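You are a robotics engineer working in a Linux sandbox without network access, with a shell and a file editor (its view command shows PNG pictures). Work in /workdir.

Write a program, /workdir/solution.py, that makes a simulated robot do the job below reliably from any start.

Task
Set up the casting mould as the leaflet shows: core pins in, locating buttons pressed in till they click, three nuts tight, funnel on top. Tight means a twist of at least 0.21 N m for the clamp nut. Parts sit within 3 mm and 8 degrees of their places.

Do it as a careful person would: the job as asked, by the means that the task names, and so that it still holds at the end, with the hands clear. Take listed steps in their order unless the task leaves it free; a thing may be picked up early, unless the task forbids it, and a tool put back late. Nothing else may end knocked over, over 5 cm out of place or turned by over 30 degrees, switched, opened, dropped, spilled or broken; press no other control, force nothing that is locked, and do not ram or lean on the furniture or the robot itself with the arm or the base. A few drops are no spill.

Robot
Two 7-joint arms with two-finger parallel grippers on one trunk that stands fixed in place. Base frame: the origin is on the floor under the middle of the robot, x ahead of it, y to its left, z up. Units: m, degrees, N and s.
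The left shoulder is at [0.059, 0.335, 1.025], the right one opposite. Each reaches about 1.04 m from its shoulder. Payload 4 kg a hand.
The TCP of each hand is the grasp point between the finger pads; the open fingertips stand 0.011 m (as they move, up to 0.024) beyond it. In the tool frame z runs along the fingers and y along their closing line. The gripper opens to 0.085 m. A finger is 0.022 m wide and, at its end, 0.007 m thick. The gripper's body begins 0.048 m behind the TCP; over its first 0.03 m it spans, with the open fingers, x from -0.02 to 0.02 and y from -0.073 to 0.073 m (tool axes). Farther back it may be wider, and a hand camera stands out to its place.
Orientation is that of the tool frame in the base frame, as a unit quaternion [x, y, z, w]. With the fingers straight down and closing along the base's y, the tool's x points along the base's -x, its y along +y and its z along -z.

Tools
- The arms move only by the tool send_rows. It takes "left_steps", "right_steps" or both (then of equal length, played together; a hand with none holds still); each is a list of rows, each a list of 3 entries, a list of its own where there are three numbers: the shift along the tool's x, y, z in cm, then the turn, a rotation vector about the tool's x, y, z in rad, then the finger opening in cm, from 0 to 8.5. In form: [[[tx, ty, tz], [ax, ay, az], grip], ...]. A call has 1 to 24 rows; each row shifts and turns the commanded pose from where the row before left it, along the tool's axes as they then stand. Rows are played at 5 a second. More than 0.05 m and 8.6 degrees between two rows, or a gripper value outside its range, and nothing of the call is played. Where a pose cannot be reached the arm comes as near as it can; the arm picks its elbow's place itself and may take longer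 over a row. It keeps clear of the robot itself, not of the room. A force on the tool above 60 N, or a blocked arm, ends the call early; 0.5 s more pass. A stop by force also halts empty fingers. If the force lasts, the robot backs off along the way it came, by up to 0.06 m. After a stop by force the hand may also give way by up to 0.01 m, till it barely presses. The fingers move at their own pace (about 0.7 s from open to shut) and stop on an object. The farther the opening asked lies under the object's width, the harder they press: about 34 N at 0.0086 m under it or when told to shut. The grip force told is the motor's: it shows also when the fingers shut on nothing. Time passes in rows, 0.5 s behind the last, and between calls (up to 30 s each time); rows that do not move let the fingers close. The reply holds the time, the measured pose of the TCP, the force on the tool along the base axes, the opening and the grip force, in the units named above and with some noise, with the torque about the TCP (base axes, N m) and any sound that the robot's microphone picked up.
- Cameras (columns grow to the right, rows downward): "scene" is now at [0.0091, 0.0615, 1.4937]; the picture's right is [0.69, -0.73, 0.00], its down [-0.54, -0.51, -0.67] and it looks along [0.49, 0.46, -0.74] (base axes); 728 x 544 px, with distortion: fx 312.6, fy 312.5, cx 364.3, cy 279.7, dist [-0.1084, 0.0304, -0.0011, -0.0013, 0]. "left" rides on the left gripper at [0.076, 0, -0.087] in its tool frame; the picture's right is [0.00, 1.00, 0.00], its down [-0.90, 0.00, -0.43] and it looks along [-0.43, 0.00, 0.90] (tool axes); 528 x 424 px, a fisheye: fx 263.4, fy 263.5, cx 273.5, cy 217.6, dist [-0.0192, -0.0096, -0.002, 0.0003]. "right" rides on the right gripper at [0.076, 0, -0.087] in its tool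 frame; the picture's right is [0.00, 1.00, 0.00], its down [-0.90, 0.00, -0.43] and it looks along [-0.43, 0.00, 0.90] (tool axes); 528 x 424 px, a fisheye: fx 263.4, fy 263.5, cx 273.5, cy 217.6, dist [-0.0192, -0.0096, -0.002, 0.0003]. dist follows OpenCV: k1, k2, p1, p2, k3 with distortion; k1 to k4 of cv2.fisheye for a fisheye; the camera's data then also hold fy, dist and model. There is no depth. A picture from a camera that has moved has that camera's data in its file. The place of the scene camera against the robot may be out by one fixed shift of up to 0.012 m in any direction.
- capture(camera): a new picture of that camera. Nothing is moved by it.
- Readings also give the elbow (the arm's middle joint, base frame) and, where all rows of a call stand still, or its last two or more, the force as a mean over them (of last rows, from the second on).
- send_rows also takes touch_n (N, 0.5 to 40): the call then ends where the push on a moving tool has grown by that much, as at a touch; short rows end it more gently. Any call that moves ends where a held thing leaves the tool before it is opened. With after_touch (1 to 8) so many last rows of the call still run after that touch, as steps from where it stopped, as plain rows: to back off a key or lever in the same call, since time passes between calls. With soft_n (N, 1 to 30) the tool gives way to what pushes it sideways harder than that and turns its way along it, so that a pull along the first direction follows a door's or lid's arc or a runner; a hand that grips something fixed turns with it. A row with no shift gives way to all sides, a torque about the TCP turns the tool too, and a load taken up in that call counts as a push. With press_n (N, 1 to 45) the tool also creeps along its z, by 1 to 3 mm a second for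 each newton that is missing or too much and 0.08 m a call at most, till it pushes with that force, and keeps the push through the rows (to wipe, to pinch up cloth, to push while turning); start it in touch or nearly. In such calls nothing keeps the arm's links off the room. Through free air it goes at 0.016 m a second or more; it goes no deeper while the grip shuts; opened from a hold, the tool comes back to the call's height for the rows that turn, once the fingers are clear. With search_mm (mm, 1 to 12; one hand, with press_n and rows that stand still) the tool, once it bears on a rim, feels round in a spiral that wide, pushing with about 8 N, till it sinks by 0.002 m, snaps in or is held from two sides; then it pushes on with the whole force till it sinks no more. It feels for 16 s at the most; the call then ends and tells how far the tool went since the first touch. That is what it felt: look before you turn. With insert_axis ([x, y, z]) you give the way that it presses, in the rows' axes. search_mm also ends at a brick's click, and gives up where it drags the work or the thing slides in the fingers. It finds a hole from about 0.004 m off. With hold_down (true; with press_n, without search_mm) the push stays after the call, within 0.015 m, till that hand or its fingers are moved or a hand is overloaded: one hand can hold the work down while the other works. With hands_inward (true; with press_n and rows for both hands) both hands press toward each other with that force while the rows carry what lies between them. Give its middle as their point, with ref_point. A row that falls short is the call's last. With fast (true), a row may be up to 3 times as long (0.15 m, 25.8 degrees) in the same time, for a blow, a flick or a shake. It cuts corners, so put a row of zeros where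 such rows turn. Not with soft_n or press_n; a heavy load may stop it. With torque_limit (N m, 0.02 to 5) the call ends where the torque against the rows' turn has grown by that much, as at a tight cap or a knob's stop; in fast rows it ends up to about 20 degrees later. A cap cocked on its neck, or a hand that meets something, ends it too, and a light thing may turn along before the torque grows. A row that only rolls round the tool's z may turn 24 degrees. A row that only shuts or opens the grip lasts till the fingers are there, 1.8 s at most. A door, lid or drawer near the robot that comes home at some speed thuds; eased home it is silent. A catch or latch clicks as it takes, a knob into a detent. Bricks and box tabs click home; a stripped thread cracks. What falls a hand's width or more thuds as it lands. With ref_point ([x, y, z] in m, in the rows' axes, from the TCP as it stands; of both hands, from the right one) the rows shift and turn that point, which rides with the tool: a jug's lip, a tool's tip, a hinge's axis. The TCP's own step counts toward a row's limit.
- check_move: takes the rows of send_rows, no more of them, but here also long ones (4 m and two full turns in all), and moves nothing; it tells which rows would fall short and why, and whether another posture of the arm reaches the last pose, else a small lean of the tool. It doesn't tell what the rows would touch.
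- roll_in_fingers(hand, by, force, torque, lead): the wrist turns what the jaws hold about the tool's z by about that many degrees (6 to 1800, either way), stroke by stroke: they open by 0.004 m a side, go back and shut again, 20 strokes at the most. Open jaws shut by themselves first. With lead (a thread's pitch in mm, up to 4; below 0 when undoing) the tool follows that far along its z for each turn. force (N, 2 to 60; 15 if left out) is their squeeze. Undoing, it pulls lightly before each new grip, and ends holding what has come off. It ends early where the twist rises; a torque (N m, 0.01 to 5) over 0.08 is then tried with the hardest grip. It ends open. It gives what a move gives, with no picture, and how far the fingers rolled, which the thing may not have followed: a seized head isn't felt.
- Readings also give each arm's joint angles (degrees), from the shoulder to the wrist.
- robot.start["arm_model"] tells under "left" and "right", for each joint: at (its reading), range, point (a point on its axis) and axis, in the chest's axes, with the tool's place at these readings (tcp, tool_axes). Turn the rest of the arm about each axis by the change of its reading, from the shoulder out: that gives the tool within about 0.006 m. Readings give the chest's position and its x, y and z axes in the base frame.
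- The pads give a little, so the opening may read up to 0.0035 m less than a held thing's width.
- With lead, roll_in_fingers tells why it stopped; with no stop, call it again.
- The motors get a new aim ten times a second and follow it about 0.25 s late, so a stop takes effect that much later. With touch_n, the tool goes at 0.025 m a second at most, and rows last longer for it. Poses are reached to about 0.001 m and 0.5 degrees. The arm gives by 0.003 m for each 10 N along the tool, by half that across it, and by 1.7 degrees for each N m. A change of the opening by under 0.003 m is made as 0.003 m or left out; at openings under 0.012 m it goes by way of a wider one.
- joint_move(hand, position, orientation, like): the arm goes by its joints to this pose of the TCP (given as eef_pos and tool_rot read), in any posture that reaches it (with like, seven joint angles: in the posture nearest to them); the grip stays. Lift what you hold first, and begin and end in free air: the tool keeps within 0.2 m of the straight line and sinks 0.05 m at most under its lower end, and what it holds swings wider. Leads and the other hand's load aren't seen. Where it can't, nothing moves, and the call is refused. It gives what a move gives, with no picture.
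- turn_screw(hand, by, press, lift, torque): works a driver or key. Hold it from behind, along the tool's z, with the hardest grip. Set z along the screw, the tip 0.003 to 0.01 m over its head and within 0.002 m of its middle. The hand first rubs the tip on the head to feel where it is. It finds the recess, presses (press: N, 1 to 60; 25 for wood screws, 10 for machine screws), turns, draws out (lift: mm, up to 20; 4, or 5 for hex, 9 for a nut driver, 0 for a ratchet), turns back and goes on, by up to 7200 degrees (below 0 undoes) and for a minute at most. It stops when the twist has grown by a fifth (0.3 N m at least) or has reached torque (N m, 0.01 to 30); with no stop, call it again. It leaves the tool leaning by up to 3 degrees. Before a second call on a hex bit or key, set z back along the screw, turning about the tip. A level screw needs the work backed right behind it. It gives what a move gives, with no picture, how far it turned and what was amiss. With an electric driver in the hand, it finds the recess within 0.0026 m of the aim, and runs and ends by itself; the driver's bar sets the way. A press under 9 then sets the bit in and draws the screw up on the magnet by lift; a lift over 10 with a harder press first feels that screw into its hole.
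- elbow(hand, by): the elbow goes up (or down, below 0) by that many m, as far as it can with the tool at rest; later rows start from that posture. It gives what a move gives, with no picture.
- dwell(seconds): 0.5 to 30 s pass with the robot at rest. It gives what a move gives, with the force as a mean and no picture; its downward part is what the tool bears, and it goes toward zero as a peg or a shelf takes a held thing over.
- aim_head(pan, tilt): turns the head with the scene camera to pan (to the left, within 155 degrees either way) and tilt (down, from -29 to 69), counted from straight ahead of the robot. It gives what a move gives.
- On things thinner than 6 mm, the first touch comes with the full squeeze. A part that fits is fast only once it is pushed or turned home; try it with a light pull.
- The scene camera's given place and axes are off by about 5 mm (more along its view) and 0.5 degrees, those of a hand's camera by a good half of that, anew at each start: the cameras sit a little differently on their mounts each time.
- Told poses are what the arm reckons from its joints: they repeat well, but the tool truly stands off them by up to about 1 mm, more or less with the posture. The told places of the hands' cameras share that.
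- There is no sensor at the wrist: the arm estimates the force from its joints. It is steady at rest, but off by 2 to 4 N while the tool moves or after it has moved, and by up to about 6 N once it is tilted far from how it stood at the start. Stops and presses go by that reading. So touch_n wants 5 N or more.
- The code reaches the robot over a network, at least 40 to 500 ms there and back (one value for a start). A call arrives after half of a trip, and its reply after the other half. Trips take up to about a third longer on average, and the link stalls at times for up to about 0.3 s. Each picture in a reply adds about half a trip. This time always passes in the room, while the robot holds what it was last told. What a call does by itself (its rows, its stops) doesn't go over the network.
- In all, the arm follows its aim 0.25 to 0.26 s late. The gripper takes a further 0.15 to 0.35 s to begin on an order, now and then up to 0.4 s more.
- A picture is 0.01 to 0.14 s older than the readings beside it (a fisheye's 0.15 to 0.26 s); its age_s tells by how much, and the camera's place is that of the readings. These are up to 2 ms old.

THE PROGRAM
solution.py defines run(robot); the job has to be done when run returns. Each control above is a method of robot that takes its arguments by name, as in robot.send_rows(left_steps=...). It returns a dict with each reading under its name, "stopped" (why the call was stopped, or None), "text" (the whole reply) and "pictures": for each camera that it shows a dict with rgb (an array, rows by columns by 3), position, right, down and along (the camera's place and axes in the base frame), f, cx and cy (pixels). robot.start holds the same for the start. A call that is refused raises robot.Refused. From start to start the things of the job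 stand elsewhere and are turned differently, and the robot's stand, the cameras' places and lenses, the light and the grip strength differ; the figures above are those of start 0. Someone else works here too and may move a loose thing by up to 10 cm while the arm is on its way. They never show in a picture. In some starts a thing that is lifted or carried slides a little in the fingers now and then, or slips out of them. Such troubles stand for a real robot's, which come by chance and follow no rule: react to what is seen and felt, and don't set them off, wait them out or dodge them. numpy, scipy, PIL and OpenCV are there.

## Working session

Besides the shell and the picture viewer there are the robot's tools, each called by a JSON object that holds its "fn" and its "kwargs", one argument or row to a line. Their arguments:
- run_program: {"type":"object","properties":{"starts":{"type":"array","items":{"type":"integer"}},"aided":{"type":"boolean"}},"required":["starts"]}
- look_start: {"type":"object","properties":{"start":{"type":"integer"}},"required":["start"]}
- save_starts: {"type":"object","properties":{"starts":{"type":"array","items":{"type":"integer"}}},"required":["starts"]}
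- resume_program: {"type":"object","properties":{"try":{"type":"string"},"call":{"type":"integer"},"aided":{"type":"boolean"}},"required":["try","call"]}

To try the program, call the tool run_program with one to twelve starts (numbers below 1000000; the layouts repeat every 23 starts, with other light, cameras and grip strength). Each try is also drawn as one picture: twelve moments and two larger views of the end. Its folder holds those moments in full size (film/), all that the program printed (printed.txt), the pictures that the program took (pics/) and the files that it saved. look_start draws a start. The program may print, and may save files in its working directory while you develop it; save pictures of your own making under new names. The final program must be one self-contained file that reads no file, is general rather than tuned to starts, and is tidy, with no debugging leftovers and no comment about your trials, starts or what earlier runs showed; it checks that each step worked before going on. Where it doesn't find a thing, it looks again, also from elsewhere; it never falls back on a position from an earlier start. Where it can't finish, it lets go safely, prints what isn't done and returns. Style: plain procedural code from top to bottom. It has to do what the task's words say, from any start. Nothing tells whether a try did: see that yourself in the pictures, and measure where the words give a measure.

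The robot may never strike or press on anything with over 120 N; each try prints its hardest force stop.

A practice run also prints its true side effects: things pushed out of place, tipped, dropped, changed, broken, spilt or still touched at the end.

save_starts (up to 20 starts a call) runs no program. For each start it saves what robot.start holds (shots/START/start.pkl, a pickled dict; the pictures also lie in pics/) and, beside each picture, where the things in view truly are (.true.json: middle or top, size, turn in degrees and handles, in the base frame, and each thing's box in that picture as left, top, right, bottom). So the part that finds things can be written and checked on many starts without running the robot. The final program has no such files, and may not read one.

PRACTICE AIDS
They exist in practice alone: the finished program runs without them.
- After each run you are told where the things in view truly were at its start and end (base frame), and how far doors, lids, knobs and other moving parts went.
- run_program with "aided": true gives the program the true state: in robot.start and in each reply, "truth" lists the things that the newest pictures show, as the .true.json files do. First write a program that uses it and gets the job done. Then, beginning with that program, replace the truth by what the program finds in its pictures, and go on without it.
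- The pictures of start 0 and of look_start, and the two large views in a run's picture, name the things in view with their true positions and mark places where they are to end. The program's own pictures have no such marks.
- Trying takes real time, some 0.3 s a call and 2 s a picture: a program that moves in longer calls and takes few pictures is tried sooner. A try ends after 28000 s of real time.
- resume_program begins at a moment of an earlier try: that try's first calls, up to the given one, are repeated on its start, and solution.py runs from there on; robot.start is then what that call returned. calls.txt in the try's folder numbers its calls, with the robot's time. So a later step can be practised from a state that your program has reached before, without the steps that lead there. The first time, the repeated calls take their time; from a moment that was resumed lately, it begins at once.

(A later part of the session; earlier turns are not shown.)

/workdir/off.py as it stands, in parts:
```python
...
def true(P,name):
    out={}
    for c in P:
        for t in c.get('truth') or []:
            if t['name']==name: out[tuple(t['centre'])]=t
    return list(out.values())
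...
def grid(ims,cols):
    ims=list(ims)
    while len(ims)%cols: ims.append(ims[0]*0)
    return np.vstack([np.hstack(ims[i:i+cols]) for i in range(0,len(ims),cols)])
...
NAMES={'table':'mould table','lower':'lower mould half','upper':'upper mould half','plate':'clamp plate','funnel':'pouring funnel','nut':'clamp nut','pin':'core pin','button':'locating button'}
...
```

```bash
cd /workdir && cat src/40_move.py src/50_camera.py src/60_shapes.py src/65_fit.py
```

```text
# ---------------------------------------------------------------- moving

def call(control, **arguments):
    reply = getattr(W.robot, control)(**arguments)
    W.now.update(reply)
    return reply


def measured(hand):
    return np.array(W.now[hand + "_eef_pos"]), Rotation.from_quat(W.now[hand + "_tool_rot"]).as_matrix()


def width(hand):
    return W.now[hand + "_gripper_width"]


def where(hand):
    position, axes = measured(hand)
    yaw = bearing(axes[:, 1]) - 90
    tilt = np.degrees(np.arctan2(axes[:, 2] @ heading(yaw), -axes[2, 2]))
    return unwound(hand, np.r_[position, yaw, tilt])


def rows_through(hand, poses, pace):
    """Rows that lead from the pose last commanded through the poses, pace metres a row at most."""
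    position, axes = W.arms[hand].command
    last, rows = np.r_[position, where(hand)[3:]], []
    for pose in poses:
        step = pose - last
        count = int(max(np.linalg.norm(step[:3]) / pace, np.hypot(*step[3:]) / min(8.0, 330 * pace))) + 1
        for k in range(1, count + 1):
            then = last + step * k / count
            turn = Rotation.from_matrix(axes.T @ tool_axes(then)).as_rotvec()
            rows.append([(100 * axes.T @ (then[:3] - position)).tolist(), turn.tolist(), 100 * W.arms[hand].opening])
            position, axes = then[:3], tool_axes(then)
        last = pose
    return rows


def follow(hand, poses, pace=0.04, **options):
    """Moves in straight lines through the poses. Tells why the move was stopped, if it was."""
    arm = W.arms[hand]
    rows = rows_through(hand, poses, pace)
    stopped = None
    for first in range(0, len(rows), 24):
        stopped = call("send_rows", **{hand + "_steps": rows[first:first + 24]}, **options)["stopped"]
        if stopped:
            break
    arm.command = (poses[-1][:3], tool_axes(poses[-1]))
    position, axes = measured(hand)
    if stopped or np.linalg.norm(position - arm.command[0]) > 0.003 or np.abs(axes - arm.command[1]).max() > 0.03:
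        arm.command = (position, axes)
    return stopped


def settle(hand, pose, within=0.00035):
    """Goes to the pose and trims away what the joints' friction leaves."""
    arm = W.arms[hand]
    follow(hand, [pose], pace=0.02)
    for _ in range(4):
        position, axes = measured(hand)
        if np.linalg.norm(position - pose[:3]) < within:
            break
        arm.command = (arm.command[0] + 0.8 * (position - pose[:3]), arm.command[1])
        follow(hand, [pose])


def set_opening(hand, opening):
    W.arms[hand].opening = opening
    call("send_rows", **{hand + "_steps": [[[0, 0, 0], [0, 0, 0], 100 * opening]]})


def swing_to(hand, pose):
    """Moves by the joints, into the elbow-up posture that the plans assume."""
    call("joint_move", hand=hand, position=pose[:3].tolist(), like=posture(hand, pose).joints.tolist(),
         orientation=Rotation.from_matrix(tool_axes(pose)).as_quat().tolist())
    W.arms[hand].command = measured(hand)


def rest_pose(hand):
    side = 1 if hand == "left" else -1
    place = W.arms[hand].shoulder + 0.36 * heading(40 * side) + 0.2 * UP
    return unwound(hand, np.r_[place, -10 * side, 0])


# ---------------------------------------------------------------- cameras

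def make_view(picture, hand=None, tool=None, opening=WIDE):
    """A picture with its lens and place; the pixels that the hand or the lens' rim hide are marked."""
    view = Record(hand=hand, lens=picture, rgb=picture["rgb"].astype(np.float32), channels={}, tool=tool,
                  told=(np.array(picture["position"], float),
                        np.array([picture["right"], picture["down"], picture["along"]], float).T))
    usable = np.ones(view.rgb.shape[:2], np.uint8)
    if hand:
        rows, columns = np.indices(usable.shape)
        usable[np.hypot(columns - columns.mean(), rows - rows.mean()) > 0.5 * usable.shape[1]] = 0
        balls = hand_balls(opening)
        balls = balls[balls[:, 2] > -0.09]
        centres = balls[:, :3] @ tool[1].T + tool[0]
        sizes = 1.1 * picture["f"] * balls[:, 3] / np.linalg.norm(centres - eye(view)[0], axis=1)
        for pixel, size in zip(project(view, centres), sizes):
            cv2.circle(usable, (round(pixel[0]), round(pixel[1])), round(size) + 3, 0, -1)
    usable[:2] = usable[-2:] = usable[:, :2] = usable[:, -2:] = 0
    view.usable = usable
    return view


def capture(hand):
    """A picture from a hand's camera, once the arm has come to rest."""
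    call("dwell", seconds=0.5)
    return make_view(W.robot.capture(camera=hand)["pictures"][hand], hand, measured(hand), width(hand))


def eye(view, fix=None):
    """Place and axes of the camera, with the error of its mount taken out."""
    position, axes = view.told
    if fix is None and view.hand:
        fix = W.arms[view.hand].camera_fix
    return view.told if fix is None else (position + axes @ fix[:3], axes @ turn_by(fix[3:6]))


def lens_radius(lens, angle):
    """Distance from the picture's middle, in focal lengths, of a ray at this angle to the axis."""
    k = lens["dist"]
    if lens["model"] == "fisheye":
        return angle * np.polyval([k[3], k[2], k[1], k[0], 1], angle ** 2)
    slope = np.tan(np.minimum(angle, 1.3))
    return slope * np.polyval([k[4], k[1], k[0], 1], slope ** 2)


def project(view, points):
    position, axes = eye(view)
    local = (points - position) @ axes
    aside = np.hypot(local[..., 0], local[..., 1]) + 1e-12
    lens = view.lens
    scale = lens_radius(lens, np.minimum(np.arctan2(aside, local[..., 2]), 1.5)) / aside
    return local[..., :2] * scale[..., None] * [lens["f"], lens["fy"]] + [lens["cx"], lens["cy"]]


def on_level(view, pixels, z, fix=None):
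    """Where the rays through the pixels meet the level plane at height z."""
    lens = view.lens
    flat = (pixels - np.array([lens["cx"], lens["cy"]])) / [lens["f"], lens["fy"]]
    angles = np.linspace(0, 1.25, 500)
    angle = np.interp(np.linalg.norm(flat, axis=-1), lens_radius(lens, angles), angles)[..., None]
    position, axes = eye(view, fix)
    ray = np.concatenate([unit(flat) * np.sin(angle), np.cos(angle)], -1) @ axes.T
    return position + ray * ((z - position[2]) / np.minimum(ray[..., 2:], -1e-3))


def sample(image, pixels, method=cv2.INTER_LINEAR):
    return cv2.remap(image, pixels.astype(np.float32), None, method)


def level_grid(centre, z, half, step):
    offsets = np.arange(-half, half, step)
    x, y = np.meshgrid(centre[0] + offsets, centre[1] + offsets)
    return np.stack([x, y, np.full_like(x, z)], -1)


def from_above(view, grid):
    """The picture laid onto a level grid, and which of its cells the picture shows."""
    pixels = project(view, grid)
    return sample(view.rgb, pixels, cv2.INTER_CUBIC), sample(view.usable, pixels, cv2.INTER_NEAREST) > 0


def blur(image, sigma):
    return cv2.GaussianBlur(np.asarray(image, np.float32), (0, 0), sigma)


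def balance(view):
    """Scales the colours so that the grey bench top reads 1 in each."""
    colours, shown = from_above(view, level_grid(W.middle, W.top, 0.25, 0.005))
    colours = colours[shown] if shown.sum() > 200 else view.rgb[view.usable > 0]
    greyish = colours[np.ptp(colours, axis=1) < 0.3 * colours.max(1)]
    typical = np.median(greyish.mean(1))
    view.rgb = view.rgb / np.median(greyish[np.abs(greyish.mean(1) - typical) < 0.3 * typical], axis=0)
    view.rgb, view.channels = view.rgb.astype(np.float32), {}
    return view


def grain(view, grid, step):
    """The bench's fine pattern as seen from above, and where there is nothing but that pattern."""
    colours, shown = from_above(view, grid)
    light = np.log(np.maximum(colours.mean(2), 0.05))
    pattern = blur(light, 0.0008 / step) - blur(light, 0.004 / step)
    smooth = blur(colours, 0.002 / step)
    plain = shown & (np.abs(pattern) < 0.2) & (np.ptp(smooth, axis=2) < 0.17 * smooth.mean(2))
    plain &= (smooth.mean(2) > 0.55) & (smooth.mean(2) < 1.35)
    size = int(0.008 / step) | 1
    return pattern, cv2.erode(plain.astype(np.uint8), np.ones((size, size))) > 0


def match_grain(views, step, reach):
    """Pixel pairs of the same bench spot in two views each."""
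    grid = level_grid(W.middle, W.top, 0.42, step)
    grains = [grain(view, grid, step) for view in views]
    half, slack, matches = 14, int(reach / step) + 1, []
    spots = range(half + slack, len(grid) - half - slack, 2 * half - 6)
    for i, j in combinations(range(len(views)), 2):
        (first, first_plain), (second, second_plain) = grains[i], grains[j]
        pairs = []
        for row, column in product(spots, spots):
            patch = np.s_[row - half:row + half + 1, column - half:column + half + 1]
            if not (first_plain[patch].all() and second_plain[patch].mean() > 0.9):
                continue
            around = second[row - half - slack:row + half + slack + 1, column - half - slack:column + half + slack + 1]
            likeness = cv2.matchTemplate(around, first[patch], cv2.TM_CCOEFF_NORMED)
            _, best, _, (x, y) = cv2.minMaxLoc(likeness)
            if best > 0.5 and 0 < x < 2 * slack and 0 < y < 2 * slack:
                shift = [x + peak(*likeness[y, x - 1:x + 2]) - slack, y + peak(*likeness[y - 1:y + 2, x]) - slack, 0]
                pairs.append([grid[row, column], grid[row, column] + step * np.array(shift)])
        if pairs:
            pairs = np.array(pairs)
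            matches.append((views[i], views[j], project(views[i], pairs[:, 0]), project(views[j], pairs[:, 1])))
    return matches


def peak(before, at, after):
    """Offset of a parabola's top from the middle of three samples."""
    return np.clip(0.5 * (before - after) / np.minimum(before - 2 * at + after, -1e-9), -1, 1)


def calibrate(hand, views, step, reach):
    """Finds the camera's mounting error and the bench's height that make the views agree."""
    arm = W.arms[hand]
    matches = match_grain(views, step, reach)
    if sum(len(match[2]) for match in matches) < 25:
        raise Trouble("too little of the bench top is seen to set the camera by")

    def errors(x):
        apart = [(on_level(a, in_a, x[6], x) - on_level(b, in_b, x[6], x))[:, :2] for a, b, in_a, in_b in matches]
        return np.r_[np.concatenate(apart).ravel() / (0.25 * step), x[:3] / 0.004, x[3:6] / 0.008]

    guess = np.r_[np.zeros(6) if arm.camera_fix is None else arm.camera_fix, W.top]
    result = least_squares(errors, guess, loss="soft_l1", x_scale=0.001)
    result = least_squares(errors, result.x, loss="cauchy", x_scale=0.001)
    arm.camera_fix, W.top = result.x[:6], result.x[6]
    return len(result.fun) // 2, np.median(np.abs(result.fun)) * 0.25 * step


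# ---------------------------------------------------------------- the parts' shapes

STUD_CIRCLE, BUTTON_CIRCLE, PIN_CIRCLE = 0.064, 0.040, 0.036
TABLE_TOP, STUD_TOP, HALF, PLATE, RACK_TOP = 0.014, 0.074, 0.016, 0.008, 0.016
LEAFLET_HEIGHT = 0.265
THIRDS = np.array([0.0, 120.0, 240.0])
RACK_HOLES = np.array([[x, y, RACK_TOP] for y in (-0.021, 0.021) for x in (-0.048, 0, 0.048)])


def wall(centre, radius, low, high, hole=False, sign=1, arc=(0, 360)):
    """Points along an upright round wall: rows of x, y, low, high, outward x and y, sign of the contrast."""
    count = max(10, int(np.radians(arc[1] - arc[0]) * radius / 0.004))
    out = heading(arc[0] + (np.arange(count) + 0.5) * (arc[1] - arc[0]) / count)[:, :2]
    return np.c_[centre[:2] + radius * out, np.tile([low, high], (count, 1)), -out if hole else out, [sign] * count]


def straight_wall(start, end, low, high):
    """Like wall(), for a flat face that has the part on its left."""
    count = int(gap(start, end) / 0.004)
    out = unit(np.array([end[1] - start[1], start[0] - end[0]]))
    return np.c_[np.linspace(start[:2], end[:2], count), np.tile([low, high, *out, 1], (count, 1))]


def holes(circle, first, radius, z, sign=1):
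    return [wall(circle * heading(a), radius, z, z, True, sign) for a in first + THIRDS]


def lathe(*profile, at=(0, 0, 0)):
    """A convex turned piece from (radius, height) pairs in mm, from the bottom up."""
    profile = [(0, profile[0][1]), *profile, (0, profile[-1][1])]
    return Record(at=np.array(at, float), profile=np.array(profile) / 1000)


def shape(channel, radius, height, walls=(), pieces=(), sign=1, contrast=0.1, period=120):
    return Record(channel=channel, radius=radius, height=height, pieces=pieces, sign=sign, contrast=contrast,
                  period=period, walls=np.vstack(walls) if walls else np.zeros((0, 7)))


def plate_walls():
    walls = [wall(0 * UP, 0.018, 0, PLATE, True)]
    for a in THIRDS:
        along, across = heading(a), 0.01 * heading(a + 90)
        walls += [wall(STUD_CIRCLE * along, 0.01, 0, PLATE, arc=(a - 90, a + 90)),
                  wall(STUD_CIRCLE * along, 0.0048, PLATE, PLATE, True),
                  wall(0 * UP, 0.03, 0, PLATE, arc=(a + 28, a + 92)),
                  straight_wall(0.033 * along - across, STUD_CIRCLE * along - across, 0, PLATE),
                  straight_wall(STUD_CIRCLE * along + across, 0.033 * along + across, 0, PLATE)]
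    return walls


def rack_walls():
    corners = np.array([[1, 1], [-1, 1], [-1, -1], [1, -1], [1, 1]]) * [0.068, 0.036]
    return ([straight_wall(a, b, 0, RACK_TOP) for a, b in zip(corners, corners[1:])]
            + [wall(hole, 0.005, RACK_TOP, RACK_TOP, True) for hole in RACK_HOLES])


def studs(lowest):
    return [lathe((4, 1000 * lowest), (4, 73), (3, 74), at=STUD_CIRCLE * heading(a)) for a in THIRDS]


SHAPES = {
    "table": shape("light", 0.08, TABLE_TOP, [wall(0 * UP, 0.08, TABLE_TOP, TABLE_TOP, sign=0)], studs(0.016),
                   sign=0, contrast=0.05),
    "lower": shape("red", 0.075, HALF, [wall(0 * UP, 0.075, 0, HALF), wall(0 * UP, 0.018, HALF, HALF, True),
                                        *holes(STUD_CIRCLE, 0, 0.0048, HALF), *holes(BUTTON_CIRCLE, 0, 0.0045, HALF),
                                        *holes(PIN_CIRCLE, 60, 0.0045, HALF)]),
    "upper": shape("dark", 0.075, HALF, [wall(0 * UP, 0.075, 0, HALF), wall(0 * UP, 0.018, HALF, HALF, True, -1),
                                         *holes(STUD_CIRCLE, 0, 0.0048, HALF, -1),
                                         *holes(BUTTON_CIRCLE, 0, 0.0075, HALF, -1),
                                         *holes(PIN_CIRCLE, 60, 0.0075, HALF, -1)]),
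    "plate": shape("blue", 0.074, PLATE, plate_walls()),
    "rack": shape("red", 0.077, RACK_TOP, rack_walls(), contrast=0.05, period=180),
    "funnel": shape("ivory", 0.027, 0.046, pieces=[lathe((16, 0), (16, 10)), lathe((21, 10), (27, 17), (27, 46))],
                    contrast=0.05, period=0),
    "nut": shape("yellow", 0.015, 0.014, [wall(0 * UP, 0.0042, 0.014, 0.014, True)],
                 [lathe((8, 0), (8, 5)), lathe((14, 5), (15, 6), (15, 13), (14, 14))], period=0),
    "pin": shape("yellow", 0.0065, 0.024, period=0,
                 pieces=[lathe((3, 0), (4, 1), (4, 8)), lathe((6.5, 8), (6.5, 20), (4.5, 24))]),
    "button": shape("light", 0.0065, 0.02, sign=0, contrast=0.06, period=0,
                    pieces=[lathe((3, 0), (4, 1), (4, 8)), lathe((6.5, 8), (6.5, 17.5), (4.5, 20))]),
}


def part(kind, position, axes=None):
    """A part's origin is the middle of its underside, and its z points up when it stands as in the mould."""
    return Record(kind=kind, shape=SHAPES[kind], position=np.array(position, float),
                  axes=np.eye(3) if axes is None else axes, score=0.0)


def middle(thing):
    return thing.position + thing.axes[:, 2] * thing.shape.height / 2


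def yaw_of(thing):
    return bearing(thing.axes[:, 0])


def lying(thing):
    return abs(thing.axes[2, 2]) < 0.7


# ---------------------------------------------------------------- fitting shapes to pictures

def channel(view, name):
    """An image in which a part of that colour is brighter than what lies around it."""
    if name not in view.channels:
        red, green, blue = np.moveaxis(blur(view.rgb, 0.6), 2, 0)
        light = (red + green + blue) / 3
        yellow = ((red + green) / 2 - blue) / (light + 0.3)
        view.channels[name] = {"red": red - (green + blue) / 2, "blue": blue - red, "yellow": yellow,
                               "ivory": 3 * yellow, "light": np.log(light + 0.1),
                               "dark": -np.log(light + 0.05)}[name]
    return view.channels[name]


def lathe_outline(piece, camera):
    """Points and outward normals along the outline of a turned piece, all in the part's frame."""
    camera = camera - piece.at
    radius, height = piece.profile.T
    slope = unit(np.c_[np.diff(height), -np.diff(radius)])

    def ring(k, angles):
        out = heading(angles)
        facing = [(slope[j, 0] * (out @ camera - radius[k]) + slope[j, 1] * (camera[2] - height[k])) for j in (k - 1, k)]
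        normals = [slope[j, 0] * out + slope[j, 1] * UP for j in (k - 1, k)]
        normal = np.abs(facing[1])[:, None] * normals[0] + np.abs(facing[0])[:, None] * normals[1]
        return np.c_[radius[k] * out + height[k] * UP, unit(normal)][facing[0] * facing[1] < 0]

    spacing = 0.0012 if radius.max() < 0.01 else 0.0025
    found = [ring(k, np.arange(0, 360, np.degrees(spacing / radius[k]))) for k in range(1, len(radius) - 1)]
    for k in range(1, len(radius) - 2):
        cosine = (radius[k] - slope[k, 1] * (camera[2] - height[k]) / slope[k, 0]) / np.hypot(*camera[:2])
        count = int(gap(piece.profile[k], piece.profile[k + 1]) / spacing)
        steps = piece.profile[k] + np.outer((np.arange(count) + 0.5) / max(count, 1), piece.profile[k + 1] - piece.profile[k])
        for side in (-1, 1) if abs(cosine) < 1 else ():
            out = heading(bearing(camera) + side * np.degrees(np.arccos(cosine)))
            found.append(np.c_[steps[:, :1] * out + steps[:, 1:] * UP, np.tile(slope[k, 0] * out + slope[k, 1] * UP, (count, 1))])
    found = np.vstack(found)
    return found[:, :3] + piece.at, found[:, 3:]


def overlaps(piece, points, camera):
    """Which of the lines of sight to the points pass through the piece."""
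    sight = unit(points - camera)
    centre = piece.at + piece.profile[:, 1].mean() * UP
    size = np.hypot(piece.profile[:, 0].max(), np.ptp(piece.profile[:, 1]) / 2)
    along = (sight @ (centre - camera))[:, None] + np.linspace(-size, size, 41)
    probes = camera + sight[:, None] * along[..., None] - piece.at
    allowed = np.interp(probes[..., 2], piece.profile[1:-1, 1], piece.profile[1:-1, 0], left=-1, right=-1)
    return (np.hypot(probes[..., 0], probes[..., 1]) < allowed + 0.0003).any(1)


def outline(thing, view, solids=()):
    """The part's visible edges: points, their pixels, outward directions in the picture, signs of contrast."""
    form, position = thing.shape, eye(view)[0]
    camera = (position - thing.position) @ thing.axes
    walls = form.walls
    seen = ((camera[:2] - walls[:, :2]) * walls[:, 4:6]).sum(1) > 0
    points = np.c_[walls[:, :2], np.where(seen, walls[:, 2], walls[:, 3])]
    out = np.c_[walls[:, 4:6], np.zeros(len(walls))]
    normals = unit(np.cross(np.cross(UP, out), points - camera))
    normals *= np.sign((normals * out).sum(1))[:, None]
    edges = [np.c_[points, normals, walls[:, 6]]]
    for piece in form.pieces:
        points, normals = lathe_outline(piece, camera)
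        free = np.ones(len(points), bool)
        for other in form.pieces:
            if other is not piece and gap(other.at, piece.at) < 0.001:
                free &= ~overlaps(other, points, camera)
        edges.append(np.c_[points, normals, np.full(len(points), form.sign)][free])
    edges = np.vstack(edges)
    points, normals = edges[:, :3] @ thing.axes.T + thing.position, edges[:, 3:6] @ thing.axes.T
    pixels = project(view, points)
    shown = sample(view.usable, pixels[None], cv2.INTER_NEAREST)[0] > 0
    near = [solid for solid in solids if gap(solid, thing.position) < 0.2 and solid[6] > points[:, 2].min()]
    if near:
        probes = points[:, None] + unit(position - points)[:, None] * np.arange(0.003, 0.1, 0.004)[:, None]
        shown &= distances(probes.reshape(-1, 3), near).reshape(len(points), -1).min(1) > 0.0007
    directions = unit(project(view, points + 0.0005 * normals) - pixels)
    return Record(points=points[shown], pixels=pixels[shown], directions=directions[shown], signs=edges[shown, 6],
                  share=shown.mean())


def edge_strength(view, thing, edges, pixels):
    """How sharply the part's colour ends at the pixels (any number of sets of them, in rows)."""
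    image = channel(view, thing.shape.channel)
    drop = sample(image, pixels - 0.7 * edges.directions) - sample(image, pixels + 0.7 * edges.directions)
    return np.where(edges.signs == 0, np.abs(drop), drop * edges.signs) / thing.shape.contrast


def moved(thing, shift, rotvec=(0, 0, 0)):
    """A copy, shifted and turned about its middle."""
    turn, centre = turn_by(rotvec), middle(thing)
    copy = Record(**vars(thing))
    copy.position, copy.axes = centre + shift + turn @ (thing.position - centre), turn @ thing.axes
    return copy


def search(thing, views, reach, step, turns=(0,), solids=()):
    """The best place for the part among level shifts within reach and the given turns."""
    shifts = level_grid([0, 0], 0, reach + step / 2, step).reshape(-1, 3)
    best = (-np.inf, thing)
    for turn in turns:
        trial = moved(thing, 0, np.radians(turn) * UP)
        total, count = np.zeros(len(shifts)), 20
        for view in views:
            edges = outline(trial, view, solids)
            if len(edges.points):
                slide = [(project(view, edges.points + 0.001 * axis) - edges.pixels) / 0.001 for axis in np.eye(3)[:2]]
                pixels = edges.pixels + shifts[:, :1, None] * slide[0] + shifts[:, 1:2, None] * slide[1]
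                total += np.tanh(edge_strength(view, trial, edges, pixels)).sum(1)
                count += len(edges.points)
        if total.max() / count > best[0]:
            best = (total.max() / count, moved(trial, shifts[total.argmax()]))
    best[1].score = best[0]
    return best[1]


def refine(thing, views, freedom, solids=(), frame=np.eye(3), ranges=(4, 3, 2, 1.5, 1.5)):
    """Fits the part to the edges near it. freedom: how far it may shift along and turn about the frame's axes.

    The score is the share of its visible outline that lies on an edge; share is how much of it is visible.
    """
    freedom = np.maximum(np.r_[freedom[:3], np.radians(freedom[3:])], 1e-7)
    so_far = np.zeros(6)
    for reach in ranges:
        offsets = np.arange(-reach - 0.5, reach + 0.6, 0.5)
        rows, misses, weights, shares = [], [], [], [0.0]
        for view in views:
            edges = outline(thing, view, solids)
            shares.append(edges.share)
            if len(edges.points) < 5:
                continue
            strength = edge_strength(view, thing, edges, edges.pixels + offsets[:, None, None] * edges.directions)
            best = 1 + (strength * np.exp(-0.5 * (offsets[:, None] / reach) ** 2))[1:-1].argmax(0)
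            around = [strength[best + k, np.arange(len(best))] for k in (-1, 0, 1)]
            misses.append(offsets[best] + 0.5 * peak(*around))
            weights.append(np.clip(around[1], 0, 1) ** 2 * (around[1] >= np.maximum(around[0], around[2])))
            pull = np.stack([((project(view, edges.points + 1e-4 * axis) - edges.pixels) * edges.directions).sum(1)
                             for axis in np.eye(3)], 1) / 1e-4
            rows.append(np.c_[pull @ frame, np.cross(edges.points - middle(thing), pull) @ frame])
        if not rows:
            thing.score = thing.share = 0.0
            return thing
        rows, misses, weights, step = np.vstack(rows), np.concatenate(misses), np.concatenate(weights), np.zeros(6)
        for _ in range(4):
            trust = weights / (1 + ((misses - rows @ step) / (0.3 * reach)) ** 2)
            step = np.linalg.solve(rows.T @ (rows * trust[:, None]) + np.diag(freedom ** -2),
                                   rows.T @ (trust * misses) - so_far * freedom ** -2)
        so_far += step
        thing = moved(thing, frame @ step[:3], frame @ step[3:])
        thing.score, thing.share = float(np.mean(weights * (np.abs(misses - rows @ step) < 1))), max(shares)
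    return thing
```

```bash
cd /workdir && cat src/70_find.py src/75_look.py devtail.py e5.py off.py
```

```text
# ---------------------------------------------------------------- finding things

def ramp(value, low, high):
    return np.clip((value - low) / (high - low), 0, 1)


def colour_likeness(kind, colours):
    """How much each pixel has the part's colour, from 0 to 1."""
    red, green, blue = np.moveaxis(np.maximum(colours, 0.02), -1, 0)
    light, warmth, yellowness = (red + green + blue) / 3, 1 - green / red, 1 - blue / green
    if kind == "lower":
        return ramp(warmth, 0.35, 0.48)
    if kind == "upper":
        return ramp(light, 0.6, 0.45) * ramp(np.maximum(abs(warmth), abs(yellowness)), 0.35, 0.25)
    if kind == "plate":
        return ramp(1 - red / blue, 0.3, 0.5)
    if kind == "rack":
        return ramp(warmth, 0.1, 0.17) * ramp(warmth, 0.44, 0.36) * ramp(yellowness, 0.12, 0.22) * ramp(yellowness, 0.62, 0.5)
    if kind == "funnel":
        return ramp(yellowness, 0.04, 0.09) * ramp(yellowness, 0.38, 0.28) * ramp(warmth, 0.16, 0.1)
    if kind in ("nut", "pin"):
        return ramp(yellowness, 0.38, 0.55) * ramp(warmth, 0.5, 0.4)
    return ramp(np.maximum(abs(warmth), abs(yellowness)), 0.2, 0.12) * ramp(light, 0.55, 0.7)


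def solids_of(thing):
    """Upright solids that enclose the part."""
    form, at, z = thing.shape, thing.position, thing.position[2]
    if lying(thing):
        return [post(middle(thing), np.hypot(form.radius, form.height / 2), middle(thing)[2] + form.radius)]
    if thing.kind == "table":
        return [post(at, form.radius, z + TABLE_TOP)] + [post(stud, 0.0045, z + STUD_TOP) for stud in stud_places(thing)]
    if thing.kind == "rack":
        return [block(at, yaw_of(thing), 0.068, 0.036, z + RACK_TOP)]
    if thing.kind == "plate":
        return [post(at, 0.03, z + PLATE)] + [block(at + 0.05 * heading(a), a, 0.024, 0.01, z + PLATE)
                                              for a in yaw_of(thing) + THIRDS]
    return [post(at, form.radius, middle(thing)[2] + form.height / 2)]


def stud_places(table):
    return table.position + STUD_CIRCLE * heading(yaw_of(table) + THIRDS)


def uncovered(view, things):
    """The pixels that show neither the hand nor one of the things."""
    free = view.usable.copy()
    out = heading(np.arange(0, 360, 15))
    for x, y, yaw, length, breadth, radius, top in [solid for thing in things for solid in solids_of(thing)]:
        rim = (np.sign(out) * [length, breadth, 0] + (radius + 0.003) * out) @ turn_z(yaw).T + [x, y, 0]
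        pixels = project(view, np.vstack([rim + W.top * UP, rim + (top + 0.002) * UP]))
        cv2.fillConvexPoly(free, cv2.convexHull(pixels.round().astype(np.int32)), 0)
    return free


def local_mean(values, weights, kernel):
    total = cv2.filter2D(weights.astype(np.float32), -1, kernel, borderType=cv2.BORDER_CONSTANT)
    inside = cv2.filter2D((values * weights).astype(np.float32), -1, kernel, borderType=cv2.BORDER_CONSTANT)
    return inside / np.maximum(total, 0.3 * kernel.sum())


def ring_kernel(inner, outer, step):
    offsets = step * np.arange(-int(outer / step), int(outer / step) + 1)
    radius = np.hypot(offsets, offsets[:, None])
    return ((radius >= inner) & (radius <= outer)).astype(np.float32)


def likeness_map(kind, views, grid, step, known):
    """How much the part's look is seen around each cell of the grid."""
    total, count = np.zeros(grid.shape[:2]), np.zeros(grid.shape[:2])
    for view in views:
        pixels = project(view, grid)
        colours = sample(view.rgb, pixels, cv2.INTER_CUBIC)
        shown = sample(uncovered(view, known), pixels, cv2.INTER_NEAREST) > 0
        likeness = colour_likeness(kind, blur(colours, 0.7))
        if kind in ("table", "button") and (shown & on_bench(grid)).any():
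            light = np.log(np.maximum(colours.mean(2), 0.05))
            coarse = 0.006 if kind == "button" else 0.004
            detail = np.abs(blur(light, 0.001 / step) - blur(light * shown, coarse / step) / (blur(shown, coarse / step) + 1e-3))
            detail = blur(detail * shown, 0.004 / step) / (blur(shown, 0.004 / step) + 0.01)
            detail /= np.median(detail[shown & on_bench(grid)]) + 1e-6
            likeness = ramp(detail, 1.0, 4.0) if kind == "button" else likeness * ramp(detail, 0.9, 0.5)
        weight = shown * (0.3 / np.linalg.norm(grid - eye(view)[0], axis=2)) ** 2
        total, count = total + likeness * weight, count + weight
    likeness, shown = total / np.maximum(count, 1e-6), count > 0
    inner, outer = {"plate": (0.019, 0.029), "rack": (0, 0.04), "funnel": (0, 0.025), "pin": (0, 0.005),
                    "button": (0, 0.007), "nut": (0, 0.014)}.get(kind, (0, 0.075))
    inside = local_mean(likeness, shown, ring_kernel(inner, outer, step))
    around = ring_kernel(outer + 0.006, outer + 0.014, step)
    return inside - 0.5 * local_mean(likeness, shown, around) - (kind == "plate") * local_mean(likeness, shown, ring_kernel(0, 0.012, step))


def candidates(kind, views, centre, reach, known, count=1, base=0.0):
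    """The likeliest places of parts of a kind that stand at height base over the bench, each with its likeness."""
    form = SHAPES[kind]
    step = 0.002 if form.radius > 0.02 else 0.0015
    level = {"pin": 0.013, "button": 0.006, "funnel": 0.035}.get(kind, form.height)
    grid = level_grid(centre, W.top + base + level, reach + form.radius + 0.02, step)
    likeness = likeness_map(kind, views, grid, step, known)
    likeness[~on_bench(grid) | (np.linalg.norm(grid[..., :2] - centre[:2], axis=2) > reach)] = 0
    found = []
    for _ in range(count):
        cell = np.unravel_index(likeness.argmax(), likeness.shape)
        found.append((grid[cell] - level * UP, float(likeness[cell])))
        likeness[np.linalg.norm(grid - grid[cell], axis=2) < max(1.8 * form.radius, 0.02)] = 0
    return found


def on_bench(points, margin=0.0):
    """Which points lie over the open part of the bench top, at least margin from its edge and the leaflet."""
    if W.bench is None:
        return np.ones(points.shape[:-1], bool)
    local = (points - W.bench.centre) @ turn_z(W.bench.yaw)
    inside = (np.abs(local[..., :2]) < W.bench.half - margin).all(-1)
    left, right, foot = W.bench.leaflet
    return inside & ~((local[..., 0] > left - margin) & (local[..., 0] < right + margin) & (local[..., 1] > foot - margin))


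def find_bench(views, yaw):
    """The bench top's rectangle, from where the views agree on its grain, and the leaflet that stands on it."""
    step = 0.0015
    grid = level_grid(W.middle, W.top, 0.62, step)
    grains = [(np.array(np.gradient(pattern)), plain) for pattern, plain in (grain(view, grid, step) for view in views)]
    agree, count = np.zeros((3, *grid.shape[:2])), np.zeros(grid.shape[:2])
    for (a, a_plain), (b, b_plain) in combinations(grains, 2):
        both = a_plain & b_plain
        agree += both * np.array([a[0] * b[0], a[1] * b[1], (a[0] * b[1] + a[1] * b[0]) / 2])
        count += both
    xx, yy, xy = [blur(product, 5) / (blur(count, 5) + 0.2) for product in agree]
    mean, spread = (xx + yy) / 2, np.hypot((xx - yy) / 2, xy)
    speckled = mean - spread
    typical = np.percentile(speckled[np.linalg.norm(grid - W.middle, axis=2) < 0.2], 80)
    granite = (speckled > 0.12 * typical) & (speckled > 0.2 * mean) & (count > 0)
    granite = cv2.morphologyEx(granite.astype(np.uint8), cv2.MORPH_OPEN, ring_kernel(0, 0.008, step).astype(np.uint8))
    joined = largest(cv2.dilate(granite, ring_kernel(0, 0.03, step).astype(np.uint8))) & (granite > 0)
    W.dbg=granite*100+joined*155
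    local = grid[joined] @ turn_z(yaw)
    low, high = np.percentile(local, [0.2, 99.8], axis=0)
    bench = W.bench = Record(centre=turn_z(yaw) @ (low + high) / 2, yaw=yaw, half=(high - low)[:2] / 2, leaflet=(0, 0, 1))
    tops = [from_above(view, grid) for view in views]
    white = sum((colours.min(2) > 1.3) & shown for colours, shown in tops) > 0.6 * sum(shown for _, shown in tops)
    sheet = grid[largest(cv2.morphologyEx((white & on_bench(grid)).astype(np.uint8), cv2.MORPH_OPEN, np.ones((3, 3))))]
    turns = round((bearing(sheet.mean(0) - bench.centre) - 90 - yaw) / 180) * 2
    bench.yaw = yaw + 90 * turns
    local = (sheet - bench.centre) @ turn_z(bench.yaw)
    foot = np.percentile(local[:, 1], 0.5)
    along = local[local[:, 1] < foot + 0.015, 0]
    bench.leaflet = (along.min(), along.max(), foot)


def largest(mask):
    count, labels, stats, _ = cv2.connectedComponentsWithStats(mask.astype(np.uint8))
    if count < 2:
        raise Trouble("the bench or the leaflet is not seen")
    return labels == 1 + stats[1:, cv2.CC_STAT_AREA].argmax()


def furniture():
    """The bench, the leaning leaflet, and a wall taken to stand behind each edge that faces away from the robot."""
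    if W.bench is None:
        return [block(W.middle, 0, 3, 3, W.top + LEAFLET_HEIGHT)]
    bench, axes = W.bench, turn_z(W.bench.yaw)
    solids = [block(W.middle, 0, 3, 3, W.top)]
    left, right, foot = bench.leaflet
    for k in range(12):
        depth = 0.2 - 0.0112 * k
        centre = bench.centre + axes @ [(left + right) / 2, foot + 0.2 - depth / 2, 0]
        solids.append(block(centre, bench.yaw, (right - left) / 2, depth / 2, W.top + LEAFLET_HEIGHT * (k + 1) / 12))
    for side in range(4):
        out, reach = heading(bench.yaw + 90 * side), bench.half[side % 2]
        if bench.centre @ out + reach > 0:
            solids.append(block(bench.centre + (reach + 0.525) * out, bench.yaw + 90 * side, 0.5, 2, 3))
    return solids


def solids(*skip):
    return furniture() + [solid for thing in W.things if not any(thing is other for other in skip)
                          for solid in solids_of(thing)]


def red_disc(view):
    """Rough place of the lower mould half from its look and its known size, or None."""
    colours = blur(view.rgb, 1)
    colours = colours / np.median(colours[(view.usable > 0) & (np.ptp(colours, axis=2) < 0.3 * colours.max(2))], axis=0)
    red = (colour_likeness("lower", colours) > 0.5) & (view.usable > 0) & (colours[..., 0] > 0.3)
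    red = cv2.morphologyEx(red.astype(np.uint8), cv2.MORPH_CLOSE, np.ones((5, 5)))
    if red.sum() < 400:
        return None
    rim = cv2.convexHull(cv2.findNonZero(largest(red).astype(np.uint8)))[:, 0]
    if cv2.contourArea(rim) < 400 or not cv2.erode(view.usable, np.ones((5, 5)))[rim[:, 1], rim[:, 0]].all():
        return None
    camera = eye(view)[0]
    spots = on_level(view, rim.astype(float), camera[2] - 1) - camera
    centre, sides, _ = cv2.minAreaRect(spots[:, :2].astype(np.float32))
    across = np.ptp(spots @ heading(bearing(centre) + 90))
    if min(sides) < 0.7 * max(sides):
        return None
    return camera + np.r_[centre, -1] * 2 * SHAPES["lower"].radius / across - HALF / 2 * UP


# ---------------------------------------------------------------- looking

CAMERA = np.array([0.076, 0.0, -0.087])


def balls_of(hand):
    arm = W.arms[hand]
    balls = hand_balls(min(arm.opening, WIDE) if arm.held is None else width(hand))
    return balls if arm.held is None else np.vstack([balls, arm.held.balls])


def travel(hand, goal, around=None, pace=0.04):
    """Takes the hand to the pose by a clear way, after the other hand has made room."""
    for other in HANDS:
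        if other != hand and gap(measured(other)[0], rest_pose(other)) > 0.05:
            go(other, rest_pose(other), solids(), 0.04)
    go(hand, goal, solids() if around is None else around, pace)


def go(hand, goal, around, pace):
    goal = unwound(hand, goal)
    way = find_way(hand, where(hand), goal, balls_of(hand), around)
    if way is None:
        raise Trouble("no clear way for the %s hand" % hand)
    stopped = follow(hand, way, pace)
    if stopped or effort(where(hand), goal) > 0.012:
        raise Trouble("the %s hand did not get there: %s" % (hand, stopped or "it fell short"))


def in_sight(pose, target, around):
    camera = pose[:3] + tool_axes(pose) @ CAMERA
    return distances(np.linspace(target, camera, 40)[2:], around).min() > 0.004


def look_poses(hand, target, spot, around, hiding, tilts=(0, 15, 30, 45, -20), prefer=None):
    """Clear poses that have the target at this spot of the tool frame, the handiest first."""
    here, balls, options = where(hand), balls_of(hand), []
    for yaw, tilt in product(range(0, 360, 15), tilts):
        pose = np.r_[0, 0, 0, yaw, tilt].astype(float)
        pose = unwound(hand, shifted(pose, target - tool_axes(pose) @ spot))
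        strain = posture(hand, pose).strain
        if strain < 0.98:
            options.append((effort(here, pose) + 0.006 * abs(tilt) + max(strain - 0.85, 0) + (prefer(pose) if prefer else 0), pose))
    return (pose for _, pose in sorted(options, key=lambda option: option[0])
            if clearance(hand, pose, balls, around) > 0.012 and in_sight(pose, target, hiding))


def look_at(hand, thing, earlier=(), nearness=1.0):
    """A close picture of the thing, from another side than the earlier ones."""
    target = middle(thing) + (0.012 * UP if thing.shape.radius > 0.02 else 0.004 * UP)
    spot = np.array([0.045, 0, 0.115] if thing.shape.radius > 0.03 else [0.04, 0, 0.055])

    def prefer(pose):
        sight = unit(pose[:3] + tool_axes(pose) @ CAMERA - target)
        return sum(2 * max(0, 0.55 - np.linalg.norm(sight - unit(eye(view)[0] - target))) for view in earlier)

    for farther in (0, 0.03, 0.07, 0.14):
        for pose in islice(look_poses(hand, target, spot + farther * UP, solids(), solids(thing), prefer=prefer), 3):
            if find_way(hand, where(hand), pose, balls_of(hand), solids()):
                travel(hand, pose)
                return balance(capture(hand))
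    raise Trouble("the %s hand cannot get a look at the %s" % (hand, thing.kind))


def overview(hand):
    """Pictures of the whole bench from above the leaflet's height."""
    shoulder = W.arms[hand].shoulder
    ahead, side = bearing(W.middle - shoulder), 1 if hand == "right" else -1
    poses = []
    for turn, tilt, back in ((35, 25, 0), (90, 10, 0.05), (270, 10, 0.05), (325, 25, 0)):
        place = shoulder + (np.clip(gap(W.middle, shoulder), 0.42, 0.5) - back) * heading(ahead)
        poses.append(unwound(hand, np.r_[place[:2], W.top + LEAFLET_HEIGHT + 0.055, ahead + side * turn, tilt]))
    views = []
    for pose in poses if effort(where(hand), poses[0]) < effort(where(hand), poses[-1]) else poses[::-1]:
        travel(hand, pose)
        views.append(capture(hand))
    return views


def find_station():
    """Where the job stands, by the red mould half as the head camera sees it."""
    pan, tilt = W.robot.start["head pan, tilt"]
    for turn, nod in ((0, 0), (30, 0), (-30, 0), (0, -15), (70, 0), (-70, 0), (110, 0), (-110, 0)):
        if turn or nod:
            call("aim_head", pan=float(np.clip(pan + turn, -150, 150)), tilt=tilt + nod)
        place = red_disc(make_view(W.robot.capture(camera="scene")["pictures"]["scene"]))
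        if place is not None and 0.5 < place[2] < 1.1 and gap(place, [0, 0]) < 1.1:
            return place
    raise Trouble("the mould is not in sight")


def fit(thing, views, reach=0.004, known=None):
    """Fits a part that rests on something to the pictures, from a rough place."""
    form = thing.shape
    hiding = [solid for other in (W.things if known is None else known) if other is not thing for solid in solids_of(other)]
    turning = lying(thing) or form.period > 0
    turns = np.arange(0, 360, 12) if lying(thing) else np.arange(0, form.period, 3) if form.period else (0,)
    found = search(thing, views, reach, 0.002 if form.radius > 0.02 else 0.001, turns, hiding)
    return refine(found, views, [0.005, 0.005, 0, 0, 0, 10 * turning], hiding)


def survey():
    """Sets the hand cameras right and finds the bench and everything on it."""
    W.middle = find_station()
    W.top, views = W.middle[2], []
    for hand in sorted(HANDS, key=lambda hand: gap(W.arms[hand].shoulder, W.middle)):
        if views and gap(W.arms[hand].shoulder, W.middle) > 0.85:
            continue
        fresh = overview(hand)
        discs = [disc for disc in map(red_disc, fresh) if disc is not None]
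        if discs and not views:
            W.middle = np.median(discs, axis=0)
            W.top = W.middle[2]
        views += [balance(view) for view in fresh]
        calibrate(hand, fresh, 0.0015, 0.018)
        calibrate(hand, fresh, 0.0012, 0.004)
        W.hands.append(hand)
    rack = fit(part("rack", candidates("rack", views, W.middle, 0.3, [])[0][0]), views, 0.008)
    find_bench(views, yaw_of(rack))
    W.things = [rack]
    for kind, count in (("lower", 1), ("upper", 1), ("plate", 1), ("table", 1), ("funnel", 1), ("nut", 3), ("pin", 3)):
        for place, likeness in candidates(kind, views, W.bench.centre, 0.45, W.things, count):
            if likeness > 0.4:
                W.things.append(fit(part(kind, place), views, 0.014 if kind == "funnel" else 0.007))
    return views

import pickle,time
PICS=[]; TAG=['']
_capture=capture
def capture(hand):
    call("dwell", seconds=0.5)
    o=W.robot.capture(camera=hand); c=dict(o['pictures'][hand])
    c.update(hand=hand,tag=TAG[0],truth=o.get('truth'),tool=measured(hand),width=width(hand),q=W.now[hand+'_joint angles'],pose=where(hand),time=W.now['time'])
    PICS.append(c)
    return make_view(o["pictures"][hand], hand, measured(hand), width(hand))
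def dump():
    pickle.dump(PICS,open('pics.pkl','wb'))
def begin(robot):
    W.robot,W.now,W.bench,W.things,W.hands=robot,dict(robot.start),None,[],[]
    W.arms={h:read_arm(h) for h in HANDS}
    for h in HANDS: W.arms[h].command=measured(h)
NAMES={'table':'mould table','lower':'lower mould half','upper':'upper mould half','plate':'clamp plate','funnel':'pouring funnel','nut':'clamp nut','pin':'core pin','button':'locating button'}
def truths(kind):
    out={}
    for c in [W.robot.start]+PICS:
        for t in c.get('truth') or []:
            if t['name']==NAMES[kind]: out[tuple(t['centre'])]=t
    return list(out.values())
np.set_printoptions(suppress=True,linewidth=200,precision=1)
def run(robot):
    begin(robot)
    try:
        for h in HANDS: swing_to(h,rest_pose(h))
        TAG[0]='over'
        try: survey()
        except Trouble as e: print('survey',e); return
        b=W.bench; print('bench',b.half*1000,np.array(b.leaflet)*1000,round(W.top,4),[round(1000*min([gap(t.position,x['centre']) for x in truths(t.kind)]+[9])) for t in W.things[1:]])
        for t in truths('button'):
            ax=turn_z(t['yaw'])@turn_y(t['tilt']); W.things.append(part('button',np.array(t['centre'])-0.01*ax[:,2],ax))
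        jobs=[(min(W.hands,key=lambda h:gap(W.arms[h].shoulder,t.position)),t) for t in W.things]
        seen={}
        for h in W.hands[::-1]:
            for hh,t in jobs:
                seen[t.kind]=seen.get(t.kind,0)+(hh==h)
                if hh!=h or (t.kind in('nut','pin') and seen[t.kind]>1): continue
                V=[]; TAG[0]=t.kind
                for k in range({'button':3,'table':3,'pin':2}.get(t.kind,1)):
                    try: V.append(look_at(h,t,V)); PICS[-1]['target']=middle(t)
                    except Trouble as e: print(t.kind,e)
    finally: dump()
import pickle,glob,time,sys
exec(''.join(open(f).read() for f in sorted(glob.glob('/workdir/src/*.py'))))
def setup(start):
    d=pickle.load(open(f'/workdir/shots/{start%23}/start.pkl','rb'))
    W.__dict__.clear(); W.robot=Record(start=d); W.now=dict(d); W.arms={h:read_arm(h) for h in HANDS}
def true(P,name):
    out={}
    for c in P:
        for t in c.get('truth') or []:
            if t['name']==name: out[tuple(t['centre'])]=t
    return list(out.values())
def mv(c): return balance(make_view(c,c['hand'],c['tool'],c['width']))
def grid(ims,cols):
    ims=list(ims)
    while len(ims)%cols: ims.append(ims[0]*0)
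    return np.vstack([np.hstack(ims[i:i+cols]) for i in range(0,len(ims),cols)])
def show(im): return np.clip(im[...,::-1]*110,0,255).astype(np.uint8).copy()
np.set_printoptions(suppress=True,linewidth=200,precision=2)
NAMES={'table':'mould table','lower':'lower mould half','upper':'upper mould half','plate':'clamp plate','funnel':'pouring funnel','nut':'clamp nut','pin':'core pin','button':'locating button'}
def tpart(kind,t,top=0.87):
    c=np.array(t['centre'])
    if t['tilt']>45:
        ax=turn_z(t['yaw'])@turn_y(90); return part(kind,np.r_[c[:2],top+0.0065]-ax[:,2]*SHAPES[kind].height/2,ax)
    return part(kind,np.r_[c[:2],top+t['foot_top_z'][0]-0.87],turn_z(t['yaw']+90))
def draw(thing,view,size=300,solids=(),half=None):
    e=outline(thing,view,solids); c=project(view,middle(thing)); 
    if not len(e.pixels): return np.zeros((size,size,3),np.uint8)
    half=half or np.abs(e.pixels-c).max()*1.15+5; k=size/2/half
    M=np.array([[k,0,size/2-k*c[0]],[0,k,size/2-k*c[1]]])
    im=cv2.warpAffine(show(view.rgb),M,(size,size),flags=cv2.INTER_CUBIC)
    for p in e.pixels@M[:,:2].T+M[:,2]:
        if 0<=p[0]<size-1 and 0<=p[1]<size-1: im[int(round(p[1])),int(round(p[0]))]=(0,255,0)
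    cv2.putText(im,'%.2f'%thing.score,(3,14),0,0.5,(0,255,255))
    return im
```

View /workdir/start0/pics/000_scene.png

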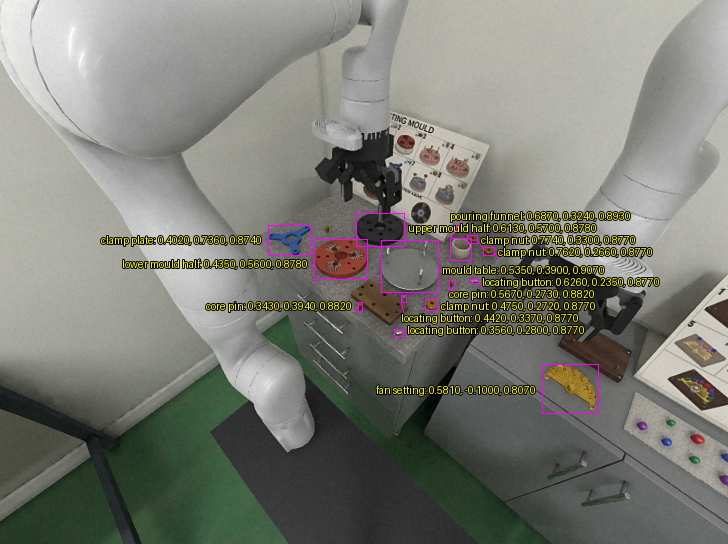

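```bash
cd /workdir && ls runs runs/011_start4 && cat > t_a.py <<'EOF'
from off import *
P=pickle.load(open('runs/011_start4/pics.pkl','rb'))
print([(c['tag'],c['hand']) for c in P])
for n in NAMES.values():
    for t in true(P,n): print(t)
ims=[c['rgb'][...,::-1] for c in P if c['tag'] in('rack','lower','upper','plate','table','funnel')]
cv2.imwrite('v/a.png',grid(ims[:9],3))
EOF
python3 t_a.py
```

```text
runs:
002_start1
004_start7
005_start0
006_start0
007_start0
008_start5
009_start22
010_start1
010_start22
010_start4
011_start22
011_start4

runs/011_start4:
calls.txt
film
film.png
pics
pics.pkl
printed.txt
solution.py
[('over', 'left'), ('over', 'left'), ('over', 'left'), ('over', 'left'), ('over', 'right'), ('over', 'right'), ('over', 'right'), ('over', 'right'), ('rack', 'right'), ('upper', 'right'), ('table', 'right'), ('table', 'right'), ('table', 'right'), ('funnel', 'right'), ('nut', 'right'), ('pin', 'right'), ('pin', 'right'), ('button', 'right'), ('button', 'right'), ('button', 'right'), ('button', 'right'), ('button', 'right'), ('button', 'right'), ('button', 'right'), ('button', 'right'), ('button', 'right'), ('lower', 'left'), ('plate', 'left')]
{'name': 'mould table', 'centre': [0.619, -0.138, 0.907], 'size': [0.16, 0.16, 0.074], 'yaw': -135.0, 'tilt': 0, 'foot_top_z': [0.87, 0.944]}
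{'name': 'lower mould half', 'centre': [0.668, 0.053, 0.878], 'size': [0.15, 0.15, 0.016], 'yaw': -115.0, 'tilt': 0, 'foot_top_z': [0.87, 0.886]}
{'name': 'upper mould half', 'centre': [0.801, -0.066, 0.878], 'size': [0.15, 0.15, 0.016], 'yaw': -150.0, 'tilt': 0, 'foot_top_z': [0.87, 0.886]}
{'name': 'clamp plate', 'centre': [0.855, 0.159, 0.874], 'size': [0.137, 0.119, 0.008], 'yaw': -104.0, 'tilt': 0, 'foot_top_z': [0.87, 0.878]}
{'name': 'pouring funnel', 'centre': [0.716, -0.355, 0.893], 'size': [0.054, 0.054, 0.046], 'yaw': 18.0, 'tilt': 0, 'foot_top_z': [0.87, 0.916]}
{'name': 'clamp nut', 'centre': [0.617, -0.312, 0.877], 'size': [0.03, 0.03, 0.014], 'yaw': -42.0, 'tilt': 0, 'foot_top_z': [0.87, 0.884]}
{'name': 'clamp nut', 'centre': [0.722, -0.205, 0.877], 'size': [0.03, 0.03, 0.014], 'yaw': -121.0, 'tilt': 0, 'foot_top_z': [0.87, 0.884]}
{'name': 'clamp nut', 'centre': [0.566, -0.25, 0.877], 'size': [0.03, 0.03, 0.014], 'yaw': 117.0, 'tilt': 0, 'foot_top_z': [0.87, 0.884]}
{'name': 'core pin', 'centre': [0.64, -0.271, 0.882], 'size': [0.013, 0.013, 0.024], 'yaw': -69.0, 'tilt': 0, 'foot_top_z': [0.87, 0.894]}
{'name': 'core pin', 'centre': [0.413, -0.114, 0.882], 'size': [0.013, 0.013, 0.024], 'yaw': 20.0, 'tilt': 0, 'foot_top_z': [0.87, 0.894]}
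{'name': 'core pin', 'centre': [0.428, -0.063, 0.882], 'size': [0.013, 0.013, 0.024], 'yaw': -179.0, 'tilt': 0, 'foot_top_z': [0.87, 0.894]}
{'name': 'locating button', 'centre': [0.529, -0.214, 0.877], 'size': [0.013, 0.013, 0.02], 'yaw': -61.0, 'tilt': 90, 'foot_top_z': [0.87, 0.883]}
{'name': 'locating button', 'centre': [0.458, -0.166, 0.877], 'size': [0.013, 0.013, 0.02], 'yaw': -154.0, 'tilt': 90, 'foot_top_z': [0.87, 0.883]}
{'name': 'locating button', 'centre': [0.688, -0.267, 0.877], 'size': [0.013, 0.013, 0.02], 'yaw': -131.0, 'tilt': 90, 'foot_top_z': [0.87, 0.883]}
```

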